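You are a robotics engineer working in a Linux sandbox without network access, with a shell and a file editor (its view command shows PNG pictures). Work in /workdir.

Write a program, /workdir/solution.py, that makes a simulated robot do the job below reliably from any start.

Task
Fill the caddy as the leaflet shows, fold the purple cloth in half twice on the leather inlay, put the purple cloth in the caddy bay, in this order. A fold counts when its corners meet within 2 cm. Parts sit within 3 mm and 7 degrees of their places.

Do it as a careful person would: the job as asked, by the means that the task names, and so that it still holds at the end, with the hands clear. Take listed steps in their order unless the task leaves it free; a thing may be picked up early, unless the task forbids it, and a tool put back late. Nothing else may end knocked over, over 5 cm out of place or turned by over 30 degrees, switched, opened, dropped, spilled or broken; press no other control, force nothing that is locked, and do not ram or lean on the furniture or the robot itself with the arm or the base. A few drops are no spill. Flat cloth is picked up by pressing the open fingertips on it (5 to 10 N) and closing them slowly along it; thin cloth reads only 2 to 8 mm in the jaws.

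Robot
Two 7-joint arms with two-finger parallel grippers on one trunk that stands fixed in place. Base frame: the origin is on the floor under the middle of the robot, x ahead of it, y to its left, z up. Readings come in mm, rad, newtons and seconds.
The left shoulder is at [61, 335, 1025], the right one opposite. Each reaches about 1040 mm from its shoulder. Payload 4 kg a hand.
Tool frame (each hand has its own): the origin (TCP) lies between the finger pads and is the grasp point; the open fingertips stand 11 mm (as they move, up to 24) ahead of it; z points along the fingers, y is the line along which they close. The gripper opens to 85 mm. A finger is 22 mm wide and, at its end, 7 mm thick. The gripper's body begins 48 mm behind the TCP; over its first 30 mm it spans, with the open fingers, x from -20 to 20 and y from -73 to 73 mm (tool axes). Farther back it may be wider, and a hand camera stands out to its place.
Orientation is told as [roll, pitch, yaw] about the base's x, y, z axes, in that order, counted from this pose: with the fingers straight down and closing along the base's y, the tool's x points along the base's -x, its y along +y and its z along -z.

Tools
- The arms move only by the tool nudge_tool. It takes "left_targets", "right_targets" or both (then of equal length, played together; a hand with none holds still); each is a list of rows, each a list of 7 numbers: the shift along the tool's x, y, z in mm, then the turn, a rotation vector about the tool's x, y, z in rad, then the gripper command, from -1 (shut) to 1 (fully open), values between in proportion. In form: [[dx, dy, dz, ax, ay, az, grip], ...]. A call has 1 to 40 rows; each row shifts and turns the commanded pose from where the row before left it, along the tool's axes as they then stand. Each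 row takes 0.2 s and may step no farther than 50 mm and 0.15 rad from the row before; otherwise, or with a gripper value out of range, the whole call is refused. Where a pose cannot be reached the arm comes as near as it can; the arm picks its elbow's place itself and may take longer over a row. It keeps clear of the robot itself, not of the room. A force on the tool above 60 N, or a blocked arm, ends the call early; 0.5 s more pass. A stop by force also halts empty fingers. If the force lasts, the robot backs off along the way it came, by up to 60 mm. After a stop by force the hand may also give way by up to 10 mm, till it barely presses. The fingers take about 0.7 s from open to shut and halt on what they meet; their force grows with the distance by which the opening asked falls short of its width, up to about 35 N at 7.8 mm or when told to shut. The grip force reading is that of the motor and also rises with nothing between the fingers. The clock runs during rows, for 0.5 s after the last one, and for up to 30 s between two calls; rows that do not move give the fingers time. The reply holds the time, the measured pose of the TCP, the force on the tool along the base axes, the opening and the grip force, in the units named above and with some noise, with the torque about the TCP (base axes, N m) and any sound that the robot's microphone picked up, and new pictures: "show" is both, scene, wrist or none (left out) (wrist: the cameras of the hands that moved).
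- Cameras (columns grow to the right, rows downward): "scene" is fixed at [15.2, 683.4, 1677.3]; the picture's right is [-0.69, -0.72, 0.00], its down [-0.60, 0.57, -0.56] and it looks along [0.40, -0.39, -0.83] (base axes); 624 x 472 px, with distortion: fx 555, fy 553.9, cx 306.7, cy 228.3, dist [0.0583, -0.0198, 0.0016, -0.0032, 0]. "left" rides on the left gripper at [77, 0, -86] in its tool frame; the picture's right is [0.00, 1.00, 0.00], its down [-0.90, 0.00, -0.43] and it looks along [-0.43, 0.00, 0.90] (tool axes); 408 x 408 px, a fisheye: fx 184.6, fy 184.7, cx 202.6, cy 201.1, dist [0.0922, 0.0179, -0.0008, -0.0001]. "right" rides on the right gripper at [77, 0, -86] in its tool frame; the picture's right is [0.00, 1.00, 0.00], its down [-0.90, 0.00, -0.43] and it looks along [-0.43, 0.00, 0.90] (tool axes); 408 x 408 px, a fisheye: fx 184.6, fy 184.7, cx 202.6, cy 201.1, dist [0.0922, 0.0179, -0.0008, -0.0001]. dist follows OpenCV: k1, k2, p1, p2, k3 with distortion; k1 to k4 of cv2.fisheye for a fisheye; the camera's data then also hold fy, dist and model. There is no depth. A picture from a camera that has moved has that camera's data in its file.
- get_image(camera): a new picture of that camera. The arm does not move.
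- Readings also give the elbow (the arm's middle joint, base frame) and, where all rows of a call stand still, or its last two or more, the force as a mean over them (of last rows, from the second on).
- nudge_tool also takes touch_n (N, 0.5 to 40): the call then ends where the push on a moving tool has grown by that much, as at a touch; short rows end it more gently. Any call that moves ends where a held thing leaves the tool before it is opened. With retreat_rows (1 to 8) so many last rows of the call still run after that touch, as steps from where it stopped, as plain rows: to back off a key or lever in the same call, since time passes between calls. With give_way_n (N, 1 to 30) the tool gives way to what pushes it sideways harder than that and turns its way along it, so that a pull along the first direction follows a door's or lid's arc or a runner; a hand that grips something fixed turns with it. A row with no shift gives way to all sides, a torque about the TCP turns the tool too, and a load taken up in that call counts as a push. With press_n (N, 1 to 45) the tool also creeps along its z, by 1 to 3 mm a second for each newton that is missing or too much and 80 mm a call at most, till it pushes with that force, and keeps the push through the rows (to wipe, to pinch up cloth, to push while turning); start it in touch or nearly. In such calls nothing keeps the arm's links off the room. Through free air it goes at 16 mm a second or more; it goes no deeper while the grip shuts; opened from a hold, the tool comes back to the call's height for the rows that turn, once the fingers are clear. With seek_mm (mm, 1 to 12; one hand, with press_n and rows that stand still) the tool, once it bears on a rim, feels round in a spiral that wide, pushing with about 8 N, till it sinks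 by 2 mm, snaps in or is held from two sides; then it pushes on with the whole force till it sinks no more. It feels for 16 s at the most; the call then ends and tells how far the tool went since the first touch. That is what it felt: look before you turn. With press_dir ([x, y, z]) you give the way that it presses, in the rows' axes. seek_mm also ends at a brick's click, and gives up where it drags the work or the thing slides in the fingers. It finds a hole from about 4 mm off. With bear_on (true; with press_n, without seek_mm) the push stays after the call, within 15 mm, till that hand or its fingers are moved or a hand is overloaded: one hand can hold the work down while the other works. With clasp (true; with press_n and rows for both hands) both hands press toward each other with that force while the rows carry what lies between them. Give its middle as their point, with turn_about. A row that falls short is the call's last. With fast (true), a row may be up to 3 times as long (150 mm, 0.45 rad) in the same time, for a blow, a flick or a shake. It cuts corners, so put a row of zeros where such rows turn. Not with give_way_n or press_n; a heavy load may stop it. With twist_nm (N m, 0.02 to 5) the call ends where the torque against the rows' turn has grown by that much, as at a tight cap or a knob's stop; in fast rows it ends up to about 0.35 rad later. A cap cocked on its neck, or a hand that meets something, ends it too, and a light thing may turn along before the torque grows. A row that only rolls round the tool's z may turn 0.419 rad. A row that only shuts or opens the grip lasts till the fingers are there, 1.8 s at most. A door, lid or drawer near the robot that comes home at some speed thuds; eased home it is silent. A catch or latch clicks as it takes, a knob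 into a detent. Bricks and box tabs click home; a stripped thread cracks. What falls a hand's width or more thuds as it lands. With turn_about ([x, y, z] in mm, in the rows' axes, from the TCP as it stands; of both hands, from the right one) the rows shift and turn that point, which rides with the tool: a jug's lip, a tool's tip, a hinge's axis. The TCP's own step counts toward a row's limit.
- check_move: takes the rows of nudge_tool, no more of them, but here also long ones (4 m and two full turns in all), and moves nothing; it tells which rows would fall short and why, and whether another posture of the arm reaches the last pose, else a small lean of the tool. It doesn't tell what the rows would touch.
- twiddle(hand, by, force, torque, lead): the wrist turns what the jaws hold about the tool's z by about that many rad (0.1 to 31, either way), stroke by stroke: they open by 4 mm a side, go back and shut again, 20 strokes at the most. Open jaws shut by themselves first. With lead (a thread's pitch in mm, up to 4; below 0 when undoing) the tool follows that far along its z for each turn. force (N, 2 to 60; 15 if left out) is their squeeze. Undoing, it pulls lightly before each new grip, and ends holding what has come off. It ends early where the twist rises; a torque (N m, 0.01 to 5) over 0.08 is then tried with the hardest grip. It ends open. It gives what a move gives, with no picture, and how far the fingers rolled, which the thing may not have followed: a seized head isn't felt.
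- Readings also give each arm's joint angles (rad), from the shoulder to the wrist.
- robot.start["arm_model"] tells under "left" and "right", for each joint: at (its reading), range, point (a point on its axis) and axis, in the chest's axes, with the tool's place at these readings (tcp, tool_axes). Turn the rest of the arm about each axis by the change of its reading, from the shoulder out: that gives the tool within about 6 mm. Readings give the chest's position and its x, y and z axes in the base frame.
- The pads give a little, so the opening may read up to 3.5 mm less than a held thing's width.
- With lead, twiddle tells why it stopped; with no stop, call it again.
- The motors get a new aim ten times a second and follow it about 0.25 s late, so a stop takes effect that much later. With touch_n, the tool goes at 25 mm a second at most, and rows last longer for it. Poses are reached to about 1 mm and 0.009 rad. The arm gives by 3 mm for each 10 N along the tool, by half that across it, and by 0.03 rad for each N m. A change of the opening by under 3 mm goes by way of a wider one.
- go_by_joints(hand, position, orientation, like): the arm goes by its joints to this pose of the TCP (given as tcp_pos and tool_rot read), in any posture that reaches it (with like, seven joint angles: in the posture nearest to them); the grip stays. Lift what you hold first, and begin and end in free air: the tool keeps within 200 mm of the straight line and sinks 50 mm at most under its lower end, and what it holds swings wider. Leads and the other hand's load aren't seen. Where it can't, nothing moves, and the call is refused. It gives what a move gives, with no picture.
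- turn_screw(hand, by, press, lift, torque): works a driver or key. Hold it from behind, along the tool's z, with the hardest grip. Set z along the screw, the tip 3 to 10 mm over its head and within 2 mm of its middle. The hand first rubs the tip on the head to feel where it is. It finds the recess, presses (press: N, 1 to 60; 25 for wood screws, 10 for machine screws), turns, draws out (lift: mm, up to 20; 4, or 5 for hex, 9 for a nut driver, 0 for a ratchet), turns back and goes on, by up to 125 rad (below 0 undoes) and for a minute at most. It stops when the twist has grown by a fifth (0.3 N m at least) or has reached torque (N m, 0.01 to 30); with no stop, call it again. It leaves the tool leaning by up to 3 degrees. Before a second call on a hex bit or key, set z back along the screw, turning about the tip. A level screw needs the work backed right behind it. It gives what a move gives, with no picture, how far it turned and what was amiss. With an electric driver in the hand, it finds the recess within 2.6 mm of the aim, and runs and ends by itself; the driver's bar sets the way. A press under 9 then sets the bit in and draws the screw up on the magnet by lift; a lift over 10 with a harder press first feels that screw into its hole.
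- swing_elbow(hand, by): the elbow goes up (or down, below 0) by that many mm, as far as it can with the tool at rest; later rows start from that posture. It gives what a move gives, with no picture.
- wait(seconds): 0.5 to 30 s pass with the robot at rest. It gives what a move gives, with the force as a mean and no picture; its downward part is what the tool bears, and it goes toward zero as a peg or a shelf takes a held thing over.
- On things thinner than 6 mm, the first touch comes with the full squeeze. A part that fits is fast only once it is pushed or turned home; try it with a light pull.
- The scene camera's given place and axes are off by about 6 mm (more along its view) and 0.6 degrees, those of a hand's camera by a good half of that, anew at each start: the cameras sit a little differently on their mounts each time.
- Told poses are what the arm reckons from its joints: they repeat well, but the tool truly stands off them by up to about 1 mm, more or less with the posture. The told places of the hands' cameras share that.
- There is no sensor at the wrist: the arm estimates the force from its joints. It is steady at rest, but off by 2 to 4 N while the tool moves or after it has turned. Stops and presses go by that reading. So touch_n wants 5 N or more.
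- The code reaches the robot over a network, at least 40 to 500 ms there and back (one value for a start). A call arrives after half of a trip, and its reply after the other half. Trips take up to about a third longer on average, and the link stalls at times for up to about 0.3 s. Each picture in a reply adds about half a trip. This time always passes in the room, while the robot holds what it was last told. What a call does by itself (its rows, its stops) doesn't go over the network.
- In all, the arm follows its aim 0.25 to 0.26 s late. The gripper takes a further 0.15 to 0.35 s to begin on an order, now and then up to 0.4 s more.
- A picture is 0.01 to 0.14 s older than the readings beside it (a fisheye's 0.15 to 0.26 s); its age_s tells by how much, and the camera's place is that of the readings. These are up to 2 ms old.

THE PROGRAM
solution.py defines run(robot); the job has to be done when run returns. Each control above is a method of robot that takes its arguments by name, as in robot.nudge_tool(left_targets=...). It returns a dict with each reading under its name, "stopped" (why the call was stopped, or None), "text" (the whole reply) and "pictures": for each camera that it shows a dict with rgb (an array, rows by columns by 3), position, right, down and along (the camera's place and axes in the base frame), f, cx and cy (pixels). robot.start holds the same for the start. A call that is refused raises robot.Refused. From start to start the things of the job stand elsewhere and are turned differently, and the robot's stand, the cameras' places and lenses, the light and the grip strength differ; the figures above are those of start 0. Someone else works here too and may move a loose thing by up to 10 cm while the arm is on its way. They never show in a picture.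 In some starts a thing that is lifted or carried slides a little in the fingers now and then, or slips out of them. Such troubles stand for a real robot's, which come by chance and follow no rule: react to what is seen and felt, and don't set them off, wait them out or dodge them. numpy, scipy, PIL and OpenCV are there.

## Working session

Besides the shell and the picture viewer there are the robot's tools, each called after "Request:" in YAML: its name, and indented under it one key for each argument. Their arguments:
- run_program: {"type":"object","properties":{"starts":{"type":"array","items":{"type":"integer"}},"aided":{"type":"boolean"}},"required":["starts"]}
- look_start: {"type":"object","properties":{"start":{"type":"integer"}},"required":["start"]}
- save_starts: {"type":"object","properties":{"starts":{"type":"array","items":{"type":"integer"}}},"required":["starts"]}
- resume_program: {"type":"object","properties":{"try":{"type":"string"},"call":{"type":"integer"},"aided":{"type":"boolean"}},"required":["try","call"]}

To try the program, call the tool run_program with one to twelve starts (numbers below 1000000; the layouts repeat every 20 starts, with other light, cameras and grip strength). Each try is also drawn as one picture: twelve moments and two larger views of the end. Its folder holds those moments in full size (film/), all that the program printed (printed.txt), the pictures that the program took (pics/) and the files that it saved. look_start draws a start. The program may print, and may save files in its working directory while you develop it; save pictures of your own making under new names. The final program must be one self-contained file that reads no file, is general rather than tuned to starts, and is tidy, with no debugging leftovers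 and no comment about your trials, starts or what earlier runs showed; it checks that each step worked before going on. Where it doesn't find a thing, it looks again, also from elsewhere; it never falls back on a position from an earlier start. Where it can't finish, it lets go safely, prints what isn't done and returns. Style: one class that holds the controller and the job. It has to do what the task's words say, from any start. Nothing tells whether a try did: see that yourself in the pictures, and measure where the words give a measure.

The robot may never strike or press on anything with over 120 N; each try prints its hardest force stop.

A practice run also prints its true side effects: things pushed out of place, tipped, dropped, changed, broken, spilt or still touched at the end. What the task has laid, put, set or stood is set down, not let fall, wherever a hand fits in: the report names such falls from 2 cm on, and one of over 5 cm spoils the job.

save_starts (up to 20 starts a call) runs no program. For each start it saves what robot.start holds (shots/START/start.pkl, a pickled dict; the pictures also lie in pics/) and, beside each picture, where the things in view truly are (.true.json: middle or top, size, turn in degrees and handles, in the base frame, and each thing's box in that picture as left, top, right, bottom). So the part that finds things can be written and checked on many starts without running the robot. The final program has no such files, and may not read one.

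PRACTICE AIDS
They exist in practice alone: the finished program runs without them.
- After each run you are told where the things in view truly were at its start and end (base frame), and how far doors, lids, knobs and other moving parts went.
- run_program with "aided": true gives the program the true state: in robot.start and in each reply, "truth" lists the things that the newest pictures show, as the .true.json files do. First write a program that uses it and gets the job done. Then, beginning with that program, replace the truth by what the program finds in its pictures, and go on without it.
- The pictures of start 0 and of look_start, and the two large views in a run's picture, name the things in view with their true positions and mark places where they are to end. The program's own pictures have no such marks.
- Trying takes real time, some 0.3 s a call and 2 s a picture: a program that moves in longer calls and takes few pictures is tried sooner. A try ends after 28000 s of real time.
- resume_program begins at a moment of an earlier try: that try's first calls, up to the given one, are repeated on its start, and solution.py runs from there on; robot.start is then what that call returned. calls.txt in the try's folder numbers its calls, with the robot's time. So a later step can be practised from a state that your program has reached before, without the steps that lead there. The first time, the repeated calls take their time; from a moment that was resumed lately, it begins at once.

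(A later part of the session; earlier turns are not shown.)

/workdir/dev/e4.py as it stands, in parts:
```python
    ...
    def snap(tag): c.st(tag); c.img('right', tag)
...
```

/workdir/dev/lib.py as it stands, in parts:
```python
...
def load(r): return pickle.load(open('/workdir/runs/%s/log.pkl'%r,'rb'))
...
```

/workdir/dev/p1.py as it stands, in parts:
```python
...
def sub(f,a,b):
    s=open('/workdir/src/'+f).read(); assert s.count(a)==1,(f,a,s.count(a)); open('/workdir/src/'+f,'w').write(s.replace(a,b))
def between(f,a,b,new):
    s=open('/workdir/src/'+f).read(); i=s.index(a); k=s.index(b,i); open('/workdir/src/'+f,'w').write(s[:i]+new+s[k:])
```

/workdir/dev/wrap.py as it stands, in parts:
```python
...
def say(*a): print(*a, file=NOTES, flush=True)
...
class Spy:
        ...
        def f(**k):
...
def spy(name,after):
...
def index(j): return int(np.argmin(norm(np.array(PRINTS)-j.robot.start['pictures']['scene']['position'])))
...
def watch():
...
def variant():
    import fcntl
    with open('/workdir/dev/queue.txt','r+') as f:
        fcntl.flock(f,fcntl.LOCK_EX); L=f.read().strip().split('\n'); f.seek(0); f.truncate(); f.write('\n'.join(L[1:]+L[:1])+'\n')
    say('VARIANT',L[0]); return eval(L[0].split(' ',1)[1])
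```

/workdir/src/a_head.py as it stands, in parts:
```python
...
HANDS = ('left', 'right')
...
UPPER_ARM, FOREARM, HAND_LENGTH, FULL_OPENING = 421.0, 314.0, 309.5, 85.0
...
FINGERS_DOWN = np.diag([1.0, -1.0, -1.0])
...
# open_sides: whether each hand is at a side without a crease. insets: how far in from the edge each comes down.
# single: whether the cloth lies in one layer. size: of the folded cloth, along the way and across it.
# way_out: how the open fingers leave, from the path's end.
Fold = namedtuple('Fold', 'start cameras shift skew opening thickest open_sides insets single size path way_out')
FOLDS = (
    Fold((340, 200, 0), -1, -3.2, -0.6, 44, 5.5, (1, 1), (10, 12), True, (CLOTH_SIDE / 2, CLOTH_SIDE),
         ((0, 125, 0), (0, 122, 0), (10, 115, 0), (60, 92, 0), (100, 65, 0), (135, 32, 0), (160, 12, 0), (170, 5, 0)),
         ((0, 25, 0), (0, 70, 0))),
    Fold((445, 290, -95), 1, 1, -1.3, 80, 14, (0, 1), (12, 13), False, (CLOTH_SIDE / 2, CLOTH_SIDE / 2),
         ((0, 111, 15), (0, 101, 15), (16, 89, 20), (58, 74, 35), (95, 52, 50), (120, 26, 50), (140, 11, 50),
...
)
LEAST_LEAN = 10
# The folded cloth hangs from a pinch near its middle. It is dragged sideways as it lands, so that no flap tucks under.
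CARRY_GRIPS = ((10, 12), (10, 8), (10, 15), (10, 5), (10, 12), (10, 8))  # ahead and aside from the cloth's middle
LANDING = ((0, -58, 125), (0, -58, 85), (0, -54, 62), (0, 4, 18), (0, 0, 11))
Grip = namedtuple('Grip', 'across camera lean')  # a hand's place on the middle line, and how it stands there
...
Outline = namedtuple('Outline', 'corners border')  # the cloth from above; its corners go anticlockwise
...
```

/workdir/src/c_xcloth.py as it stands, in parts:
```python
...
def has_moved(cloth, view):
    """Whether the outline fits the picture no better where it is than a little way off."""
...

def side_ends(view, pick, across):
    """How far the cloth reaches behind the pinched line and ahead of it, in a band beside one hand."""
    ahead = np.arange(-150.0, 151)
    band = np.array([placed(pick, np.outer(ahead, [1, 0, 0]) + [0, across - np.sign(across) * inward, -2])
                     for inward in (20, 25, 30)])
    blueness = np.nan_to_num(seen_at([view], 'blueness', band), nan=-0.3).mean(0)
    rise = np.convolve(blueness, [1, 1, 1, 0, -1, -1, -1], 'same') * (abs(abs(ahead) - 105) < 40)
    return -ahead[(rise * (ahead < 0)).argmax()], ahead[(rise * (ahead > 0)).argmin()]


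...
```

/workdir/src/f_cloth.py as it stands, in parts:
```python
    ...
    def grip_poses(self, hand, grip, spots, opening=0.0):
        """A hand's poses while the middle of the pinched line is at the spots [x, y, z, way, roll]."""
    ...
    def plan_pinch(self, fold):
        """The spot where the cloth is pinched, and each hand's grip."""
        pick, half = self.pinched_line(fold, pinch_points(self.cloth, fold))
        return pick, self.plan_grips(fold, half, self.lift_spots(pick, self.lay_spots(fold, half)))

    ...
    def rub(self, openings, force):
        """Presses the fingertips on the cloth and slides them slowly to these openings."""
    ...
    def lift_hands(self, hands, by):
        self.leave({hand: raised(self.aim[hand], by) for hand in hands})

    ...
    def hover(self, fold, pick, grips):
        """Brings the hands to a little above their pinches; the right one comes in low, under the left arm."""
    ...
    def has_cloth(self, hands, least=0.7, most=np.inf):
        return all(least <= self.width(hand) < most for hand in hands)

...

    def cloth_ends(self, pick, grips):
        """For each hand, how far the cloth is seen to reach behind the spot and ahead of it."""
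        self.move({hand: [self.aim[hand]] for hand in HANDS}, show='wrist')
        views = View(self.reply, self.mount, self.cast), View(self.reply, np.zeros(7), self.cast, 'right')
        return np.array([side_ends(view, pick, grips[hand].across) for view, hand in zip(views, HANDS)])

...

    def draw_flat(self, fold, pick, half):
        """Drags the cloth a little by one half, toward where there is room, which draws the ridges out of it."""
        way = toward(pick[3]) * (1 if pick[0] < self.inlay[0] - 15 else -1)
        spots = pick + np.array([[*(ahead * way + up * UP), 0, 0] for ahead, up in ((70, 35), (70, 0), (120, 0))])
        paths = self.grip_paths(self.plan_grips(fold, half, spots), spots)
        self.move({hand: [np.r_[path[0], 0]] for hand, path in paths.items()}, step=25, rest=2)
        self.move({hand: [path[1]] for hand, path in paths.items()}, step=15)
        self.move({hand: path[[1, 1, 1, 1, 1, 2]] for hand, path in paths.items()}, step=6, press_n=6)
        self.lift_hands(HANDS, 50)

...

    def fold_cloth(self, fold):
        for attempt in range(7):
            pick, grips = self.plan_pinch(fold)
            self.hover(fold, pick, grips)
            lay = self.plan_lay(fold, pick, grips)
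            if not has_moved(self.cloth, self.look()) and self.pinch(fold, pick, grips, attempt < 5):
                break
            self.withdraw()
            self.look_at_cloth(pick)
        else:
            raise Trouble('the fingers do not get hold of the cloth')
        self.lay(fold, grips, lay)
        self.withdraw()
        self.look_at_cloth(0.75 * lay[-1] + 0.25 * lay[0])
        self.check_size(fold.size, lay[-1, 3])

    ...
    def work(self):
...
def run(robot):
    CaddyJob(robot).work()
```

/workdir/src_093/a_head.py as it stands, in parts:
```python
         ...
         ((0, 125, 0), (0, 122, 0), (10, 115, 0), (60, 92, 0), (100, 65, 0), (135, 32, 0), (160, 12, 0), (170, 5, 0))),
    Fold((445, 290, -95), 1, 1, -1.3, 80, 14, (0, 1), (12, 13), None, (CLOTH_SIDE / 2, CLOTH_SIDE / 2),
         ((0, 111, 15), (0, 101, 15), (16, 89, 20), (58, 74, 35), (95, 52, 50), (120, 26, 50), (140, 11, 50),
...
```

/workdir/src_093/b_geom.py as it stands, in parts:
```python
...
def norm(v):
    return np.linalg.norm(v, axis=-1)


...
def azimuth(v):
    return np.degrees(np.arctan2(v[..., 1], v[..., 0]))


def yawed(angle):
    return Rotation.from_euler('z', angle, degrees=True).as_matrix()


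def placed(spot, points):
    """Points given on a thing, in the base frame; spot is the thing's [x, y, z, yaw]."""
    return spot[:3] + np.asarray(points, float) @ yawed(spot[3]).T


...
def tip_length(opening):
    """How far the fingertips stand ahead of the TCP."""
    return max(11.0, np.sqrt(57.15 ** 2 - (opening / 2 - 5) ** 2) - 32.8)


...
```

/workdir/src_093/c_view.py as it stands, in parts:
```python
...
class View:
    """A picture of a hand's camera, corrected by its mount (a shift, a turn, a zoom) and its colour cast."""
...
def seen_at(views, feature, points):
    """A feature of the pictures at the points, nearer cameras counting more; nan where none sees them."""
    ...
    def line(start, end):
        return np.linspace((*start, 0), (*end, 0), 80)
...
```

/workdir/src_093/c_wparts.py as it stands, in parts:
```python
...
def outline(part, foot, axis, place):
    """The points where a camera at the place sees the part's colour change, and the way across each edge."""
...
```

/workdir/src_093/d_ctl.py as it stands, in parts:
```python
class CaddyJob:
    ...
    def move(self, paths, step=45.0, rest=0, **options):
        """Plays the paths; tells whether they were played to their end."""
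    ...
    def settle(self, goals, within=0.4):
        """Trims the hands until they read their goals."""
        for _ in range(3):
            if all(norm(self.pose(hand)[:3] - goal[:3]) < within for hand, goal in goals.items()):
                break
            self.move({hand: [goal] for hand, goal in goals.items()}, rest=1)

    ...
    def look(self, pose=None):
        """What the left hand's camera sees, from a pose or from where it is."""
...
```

```bash
cd /workdir && cat > dev/t42.py <<'E'
import glob,numpy as np
np.set_printoptions(suppress=True,precision=1,linewidth=200)
D=[]
for R in sorted(glob.glob('runs/095_*')):
    for k,l in enumerate([l for l in open(R+'/notes.txt') if l.startswith('DATA')]): D.append([int(R[-3:]),k]+[float(x) for x in l.split()[1:]])
D=np.array(D); run,k,f,s,w,ins,sh,ok,top,wl,wr,c0,c1,c2,c3,fl,fr,zl,zr,top2=D.T
good=top<9
print(len(D),good.sum())
for W in (32,44): m=good&(w==W); print(W,np.median(D[m][:,11:15],0))
nom=np.where((w==44)[:,None],[-109,-105,110,104],np.median(D[good&(w==32)][:,11:15],0))
E=(D[:,11:15]-nom)
badL=(abs(E[:,[0,3]]).max(1)>6.5)|(wl<0.7)|(wl>5.5); badR=(abs(E[:,[1,2]]).max(1)>6.5)|(wr<0.7)|(wr>5.5)
for nm,v in (('run',run),('f',f),('s',s),('w',w),('ins',ins),('sh',sh)):
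    print(nm,' '.join('%g: L%d R%d /%d |'%(x,(badL&good&(v==x)).sum(),(badR&good&(v==x)).sum(),(good&(v==x)).sum()) for x in np.unique(v)))
for a,an,b,bn in ((f,'f',s,'s'),(w,'w',s,'s'),(w,'w',f,'f'),(w,'w',sh,'sh'),(w,'w',ins,'ins')):
    for x in np.unique(a): print(an,x,bn,' '.join('%g: L%d R%d /%d |'%(y,(badL&good&(a==x)&(b==y)).sum(),(badR&good&(a==x)&(b==y)).sum(),(good&(a==x)&(b==y)).sum()) for y in np.unique(b)))
E
python dev/t42.py
```

```text
120 112
32 [-111.1 -104.9  111.2  105.2]
44 [-107.5 -102.5  109.3  104.5]
run 221: L8 R7 /11 | 227: L1 R3 /7 | 270: L0 R5 /12 | 273: L0 R6 /11 | 301: L3 R12 /12 | 332: L2 R4 /12 | 386: L0 R4 /11 | 603: L5 R8 /12 | 606: L0 R5 /12 | 609: L0 R10 /12 |
f 6: L6 R22 /36 | 9: L7 R21 /38 | 12: L6 R21 /38 |
s 3.4: L5 R17 /37 | 6: L5 R22 /38 | 11: L9 R25 /37 |
w 32: L9 R38 /56 | 44: L10 R26 /56 |
ins 8: L11 R31 /57 | 13: L8 R33 /55 |
sh -5.5: L12 R28 /37 | -3: L5 R25 /38 | -0.5: L2 R11 /37 |
f 6.0 s 3.4: L2 R5 /11 | 6: L2 R10 /16 | 11: L2 R7 /9 |
f 9.0 s 3.4: L3 R9 /17 | 6: L2 R5 /12 | 11: L2 R7 /9 |
f 12.0 s 3.4: L0 R3 /9 | 6: L1 R7 /10 | 11: L5 R11 /19 |
w 32.0 s 3.4: L3 R11 /17 | 6: L2 R14 /22 | 11: L4 R13 /17 |
w 44.0 s 3.4: L2 R6 /20 | 6: L3 R8 /16 | 11: L5 R12 /20 |
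w 32.0 f 6: L3 R11 /16 | 9: L3 R16 /24 | 12: L3 R11 /16 |
w 44.0 f 6: L3 R11 /20 | 9: L4 R5 /14 | 12: L3 R10 /22 |
w 32.0 sh -5.5: L8 R16 /17 | -3: L1 R17 /20 | -0.5: L0 R5 /19 |
w 44.0 sh -5.5: L4 R12 /20 | -3: L4 R8 /18 | -0.5: L2 R6 /18 |
w 32.0 ins 8: L8 R23 /33 | 13: L1 R15 /23 |
w 44.0 ins 8: L3 R8 /24 | 13: L7 R18 /32 |
```

```bash
cd /workdir && cat >> dev/t42.py <<'E'
print()
for W in (44,32):
  for S in (-0.5,-3):
    print('W',W,'sh',S)
    for i in np.where(good&(w==W)&(sh==S))[0]: print('  %d f%-2d s%-4g i%-2d top%d L %4.0f %3.0f w%.1f  R %4.0f %3.0f w%.1f'%(run[i],f[i],s[i],ins[i],top[i],c0[i],c3[i],wl[i],c1[i],c2[i],wr[i]))
E
python dev/t42.py | sed -n '/^W 44 sh -0.5/,$p' | head -60
```

```text
W 44 sh -0.5
  221 f9  s6    i13 top2 L  -97 102 w1.6  R -103 108 w2.0
  221 f9  s3.4  i13 top6 L  -97 100 w2.0  R -104 111 w2.0
  227 f12 s11   i13 top7 L -109 100 w2.7  R  -83 108 w2.7
  270 f9  s11   i13 top8 L -112 103 w2.6  R  -96 102 w3.5
  273 f12 s3.4  i8  top2 L -107 106 w2.3  R -107 106 w2.1
  273 f6  s6    i13 top4 L -110 101 w2.1  R -106 110 w2.1
  273 f12 s11   i8  top5 L -107 105 w2.1  R -107 103 w3.7
  301 f12 s6    i8  top6 L -103 105 w2.0  R  -92 106 w2.0
  301 f12 s3.4  i13 top7 L -109 102 w2.0  R  -84 110 w3.2
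  332 f12 s6    i13 top5 L -111 101 w2.1  R -100 110 w2.5
  332 f12 s11   i8  top5 L -107 104 w2.1  R -106 108 w2.5
  332 f12 s11   i8  top5 L -112 102 w3.2  R -107 107 w2.9
  603 f6  s6    i13 top3 L -111 105 w1.9  R -104 110 w1.9
  603 f12 s3.4  i8  top5 L -108 105 w1.9  R -107 106 w4.1
  603 f12 s3.4  i8  top5 L -106 105 w1.9  R -108 107 w1.9
  606 f12 s11   i13 top4 L -110 103 w2.7  R -104 110 w3.9
  606 f6  s3.4  i8  top5 L -108 105 w2.0  R -109 108 w2.0
  609 f6  s11   i13 top8 L -109 106 w1.9  R  -91  93 w1.9
W 44 sh -3
  221 f6  s11   i13 top6 L  -90 102 w2.4  R  -96 111 w2.0
  221 f12 s6    i8  top8 L -103 112 w1.6  R  -90 108 w2.0
  227 f6  s6    i8  top2 L -107 105 w1.9  R -107 109 w1.9
  227 f9  s3.4  i13 top4 L -111 105 w1.9  R -106 110 w1.9
  270 f12 s6    i13 top4 L -112 102 w1.9  R -103 108 w3.5
  270 f9  s11   i8  top4 L -106 106 w3.2  R -107 106 w3.2
  273 f6  s3.4  i8  top4 L -106 106 w2.1  R  -98 107 w1.6
  301 f6  s11   i13 top6 L  -70  98 w2.0  R  -94 101 w2.0
  301 f6  s6    i13 top6 L -109 102 w2.0  R  -95 114 w6.4
  332 f6  s3.4  i13 top5 L -110 104 w2.1  R -104 110 w2.1
  332 f9  s3.4  i8  top4 L -108 105 w2.1  R -107 108 w2.1
  386 f6  s6    i13 top6 L -111 104 w2.1  R -102 114 w5.7
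  386 f12 s3.4  i13 top4 L -103 103 w3.1  R -105 110 w2.3
  603 f9  s11   i13 top4 L -110 104 w2.2  R -103 109 w1.9
  603 f12 s11   i13 top6 L -100 103 w3.3  R  -92 109 w1.9
  606 f6  s6    i8  top4 L -108 104 w2.0  R -107 109 w2.0
  606 f12 s11   i13 top5 L -112 102 w3.9  R  -95 110 w6.2
  609 f6  s6    i8  top6 L -108 105 w1.9  R  -98 109 w1.9
W 32 sh -0.5
  221 f6  s3.4  i8  top5 L -109 104 w2.0  R -107 111 w2.0
  221 f9  s6    i8  top5 L -112 104 w2.0  R -107 111 w2.0
  227 f9  s6    i8  top8 L -111 106 w1.9  R -106 110 w1.6
  270 f12 s3.4  i13 top7 L -112 101 w1.6  R -106 111 w1.6
  270 f12 s6    i8  top6 L -113 104 w1.9  R  -90 109 w1.6
  270 f6  s6    i8  top8 L -113 106 w1.9  R -106 107 w1.6
  301 f9  s6    i8  top6 L -112 104 w2.0  R -108 113 w6.8
  301 f6  s11   i8  top5 L -113 101 w5.2  R -130 112 w0.0
  332 f12 s11   i13 top6 L -112 104 w2.1  R -106 112 w1.5
  386 f12 s3.4  i8  top7 L -112 102 w2.1  R -108 111 w3.1
  386 f6  s11   i8  top6 L -112 106 w2.1  R -108 111 w2.1
  386 f12 s11   i8  top8 L -112 100 w2.1  R -108 112 w2.3
  386 f9  s6    i13 top6 L -113 102 w2.1  R -106 110 w2.1
  603 f9  s6    i13 top5 L -110 107 w1.9  R -108 106 w8.1
  606 f6  s11   i8  top2 L -113 104 w2.3  R -107 112 w2.0
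  606 f9  s6    i13 top6 L -111 104 w2.0  R -106 106 w1.6
  609 f9  s3.4  i8  top6 L -112 106 w1.9  R -106 101 w1.7
  609 f9  s6    i8  top8 L -114 104 w4.3  R -111 111 w1.2
  609 f9  s3.4  i13 top7 L -111 106 w1.9  R -105 110 w1.9
W 32 sh -3
  221 f6  s3.4  i13 top5 L  -99 117 w0.0  R -104 101 w1.6
```

```bash
cd /workdir && cat > /tmp/e.py <<'E'
exec(open('/workdir/dev/p1.py').read())
s=open('/workdir/src/c_xcloth.py').read(); s=s[:s.index('def side_ends')]+'''def seen_ends(view, pick, across):
    """How far the cloth is seen to reach behind the pinched line and ahead of it, in a band across that line."""
    ahead = np.arange(-150.0, 151)
    band = np.array([placed(pick, np.outer(ahead, [1, 0, 0]) + [0, across + aside, -2]) for aside in (-4, 0, 4)])
    blueness = np.nan_to_num(seen_at([view], 'blueness', band), nan=-0.3).mean(0)
    rise = np.convolve(blueness, [1, 1, 1, 0, -1, -1, -1], 'same') * (abs(abs(ahead) - 105) < 40)
    return -ahead[(rise * (ahead < 0)).argmax()], ahead[(rise * (ahead > 0)).argmin()]


def outline_ends(cloth, pick, across):
    """The same for a measured outline."""
    border = (cloth.border - pick[:3]) @ yawed(pick[3])
    ahead = border[abs(border[:, 1] - across) < 4, 0]
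    return -ahead.min() - 0.5, ahead.max() - 0.5
'''
open('/workdir/src/c_xcloth.py','w').write(s)
E
python /tmp/e.py; cat > dev/t43.py <<'E'
import pickle,glob,sys,re,numpy as np
exec(''.join(open('/workdir/src/'+f).read() for f in ('a_head.py','b_geom.py','c_view.py','c_wparts.py','c_xcloth.py')))
np.set_printoptions(suppress=True,precision=0,linewidth=200)
def tips(r):
    o={}
    for h in HANDS:
        ax=Rotation.from_euler('xyz', r[h+'_tool_rot']).as_matrix()@yawed(180)@FINGERS_DOWN
        o[h]=np.array(r[h+'_tcp_pos'])+tip_length(r[h+'_grip_width'])*ax[:,2]
    return o
for R in sorted(glob.glob('runs/094_*')):
    L=pickle.load(open(R+'/log.pkl','rb')); S=pickle.load(open(R+'/snap.pkl','rb'))
    for i,(tag,r) in enumerate(L):
        if 'pk' in tag and 'cloth_ends' in L[i-1][0]:
            b=L[i-1][1]; C=np.array(r['T']['purple cloth']['own_corners'])
            d=pickle.loads(S[r['n']-1]); t=tips(b); line=(t['left']-t['right'])[:2]; o=Outline(*d['cloth'])
            pick=np.r_[(t['left']+t['right'])[:2]/2,744,azimuth(line)-90,0]; half=norm(line)/2-12
            def ends(r): return np.array([seen_ends(v,pick,a) for v,a in zip((View(r,d['mount'],d['cast']),View(r,np.zeros(7),d['cast'],'right')),(half,-half))])
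            B,A,O=ends(b),ends(r),np.array([outline_ends(o,pick,a) for a in (half,-half)])
            t=tips(r); D=((C-t['right'])@yawed(azimuth(t['left']-t['right'])-90))[:,0].round().astype(int)
            X=(A-B+O).round().astype(int)
            print(R[-3:],r['n'],'L',abs(D[[0,3]]),X[0],A[0].astype(int),'R',abs(D[[1,2]]),X[1],A[1].astype(int),'O',O.ravel().round().astype(int))
E
python dev/t43.py | sed -E 's/ +/ /g; s/\[ /[/g'
```

```text
601 76 L [110 103] [104 106] [103 107] R [104 111] [102 109] [102 114] O [121 126 117 129]
602 98 L [110 103] [103 105] [103 106] R [104 112] [100 110] [102 113] O [120 126 117 129]
603 52 L [108 102] [101 103] [100 104] R [85 108] [83 107] [87 116] O [121 125 118 129]
603 82 L [111 103] [104 104] [104 104] R [87 109] [85 109] [89 117] O [121 123 113 130]
603 112 L [110 99] [101 102] [101 103] R [83 110] [83 107] [87 117] O [121 123 112 127]
603 141 L [112 94] [103 100] [103 100] R [84 109] [83 108] [87 117] O [120 123 113 128]
603 171 L [110 102] [102 105] [102 106] R [87 109] [86 108] [90 117] O [119 123 112 128]
604 113 L [111 104] [106 105] [105 106] R [104 111] [100 110] [101 106] O [121 126 117 129]
604 143 L [108 104] [102 105] [102 105] R [104 109] [99 110] [100 105] O [123 121 99 121]
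604 174 L [112 103] [78 105] [104 106] R [106 110] [101 105] [102 106] O [95 123 119 120]
605 74 L [112 89] [104 104] [105 105] R [93 142] [117 131] [121 134] O [122 125 117 137]
605 103 L [106 100] [103 106] [103 107] R [111 117] [120 114] [125 115] O [122 123 116 127]
605 129 L [108 104] [103 105] [102 107] R [97 110] [94 110] [103 109] O [121 123 117 127]
606 60 L [101 93] [92 99] [92 100] R [106 112] [100 109] [104 118] O [119 126 117 129]
606 90 L [94 106] [90 107] [89 108] R [106 112] [102 109] [105 118] O [117 123 118 128]
606 120 L [102 104] [97 104] [96 106] R [93 109] [91 106] [95 115] O [117 123 115 129]
606 150 L [105 89] [98 95] [98 95] R [106 110] [101 107] [105 117] O [118 124 116 127]
606 181 L [106 102] [97 100] [97 106] R [104 112] [102 109] [105 118] O [116 120 115 129]
607 81 L [112 104] [105 107] [104 108] R [105 112] [104 109] [104 111] O [120 127 118 128]
607 111 L [106 105] [102 105] [101 107] R [104 113] [100 112] [100 114] O [121 125 117 129]
607 141 L [108 104] [102 107] [102 107] R [106 112] [101 111] [102 113] O [120 126 117 129]
609 116 L [109 102] [102 104] [103 106] R [90 120] [90 118] [85 117] O [120 125 117 129]
609 144 L [109 104] [101 99] [102 108] R [93 113] [92 111] [87 110] O [114 121 114 127]
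609 174 L [106 103] [98 105] [99 106] R [99 110] [96 108] [92 107] O [118 125 116 127]
610 109 L [111 105] [104 106] [104 107] R [106 111] [104 107] [106 111] O [120 127 118 128]
610 137 L [106 106] [102 107] [102 108] R [105 112] [103 109] [104 113] O [121 126 117 129]
610 166 L [109 106] [102 108] [104 109] R [105 110] [101 109] [103 112] O [118 125 118 128]
611 78 L [111 104] [103 106] [103 107] R [106 111] [103 108] [106 109] O [119 126 118 128]
613 102 L [112 104] [104 107] [104 107] R [105 109] [106 110] [84 107] O [121 126 118 129]
```

```bash
cd /workdir && cat > /tmp/e.py <<'E'
exec(open('/workdir/dev/p1.py').read())
between('f_cloth.py','    def cloth_ends','    def draw_flat','''    def cloth_ends(self, pick, bands):
        """For each hand, how far its camera sees the cloth reach behind the pinched line and ahead of it."""
        self.move({hand: [self.aim[hand]] for hand in HANDS}, show='wrist')
        views = View(self.reply, self.mount, self.cast), View(self.reply, np.zeros(7), self.cast, 'right')
        return np.array([seen_ends(view, pick, band) for view, band in zip(views, bands)])

    def pinch(self, fold, pick, grips, strict):
        """Pinches the cloth with both hands; tells whether it sits well in both, and else lets go of it."""
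        goals = {hand: self.grip_poses(hand, grip, pick, fold.opening)[0] for hand, grip in grips.items()}
        self.move({hand: [goal] for hand, goal in goals.items()}, step=15, rest=1)
        self.settle(goals)
        bands = np.array([1, -1]) * (grips['left'].across - 12)
        if strict and fold.flaps:
            error = self.cloth_ends(pick, bands) - [outline_ends(self.cloth, pick, band) for band in bands]
        self.rub(dict.fromkeys(HANDS, 0), 9)
        sound = self.has_cloth(HANDS, most=fold.thickest if strict else 14)
        if sound and strict and fold.flaps:
            sound = self.are_even(self.cloth_ends(pick, bands) - error, fold)
        if not sound:
            self.rub(dict.fromkeys(HANDS, min(fold.opening + 10, FULL_OPENING)), 4)
            self.lift_hands(HANDS, 50)
            if fold.flaps:
                self.draw_flat(fold, pick, bands[0])
        return sound

    def are_even(self, flaps, fold):
        return abs(flaps - fold.flaps).max() < FLAP_LEEWAY

''')
between('f_cloth.py','    def fold_cloth','            self.hover(','''    def fold_cloth(self, fold):
        for attempt, shift in enumerate(PINCH_SHIFTS):
            pick, grips = self.plan_pinch(fold._replace(shift=fold.shift + shift))
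''')
sub('f_cloth.py',"            if not has_moved(self.cloth, self.look()) and self.pinch(fold, pick, grips, attempt < 5):","            strict = attempt < len(PINCH_SHIFTS) - 2\n            if not has_moved(self.cloth, self.look()) and self.pinch(fold, pick, grips, strict):")
between('a_head.py','# single: whether','FOLDS = (','''# flaps: how much of a single layer a sound pinch leaves free on each side.
# size: of the folded cloth, along the way and across it. way_out: how the open fingers leave the path's end.
Fold = namedtuple('Fold', 'start cameras shift skew opening thickest open_sides insets flaps size path way_out')
''')
sub('a_head.py',"-1, -3.2, -0.6, 44, 5.5, (1, 1), (10, 12), True,","-1, -0.5, -0.6, 44, 5.5, (1, 1), (8, 9), 106,")
sub('a_head.py',"(12, 13), False,","(12, 13), None,")
sub('a_head.py',"LEAST_LEAN = 10\n","LEAST_LEAN, FLAP_LEEWAY = 10, 7.6\nPINCH_SHIFTS = (0, 1, 0, 2, -1, 1, 0, 1)  # one for each attempt\n")
sub('a_head.py',"It is dragged sideways as it lands, so that no flap tucks under.","It lands trailing its corners, so that none tucks under.")
sub('a_head.py',"LANDING = ((0, -58, 125), (0, -58, 85), (0, -54, 62), (0, 4, 18), (0, 0, 11))","LANDING = ((-16, -58, 125), (-16, -58, 85), (-16, -54, 62), (8, 4, 18), (8, 0, 11))")
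E
python /tmp/e.py && cat > dev/m33.py <<'E'
def main(j):
    global FOLDS
    skew,=variant()
    FOLDS=(FOLDS[0],FOLDS[1]._replace(skew=skew))
    spy('are_even',lambda j,o,f,fold:say('    flaps',f.round().astype(int).tolist(),o))
    spy('look_at_cloth',lambda j,o,*a:say('    top',int(T['purple cloth']['top_z']-740),T['purple cloth']['lies_open']))
    watch(); j.work()
E
printf '0 0.3,\n1 1.9,\n' > dev/queue.txt; ./mk.sh m33
```

```text
(no output)
```

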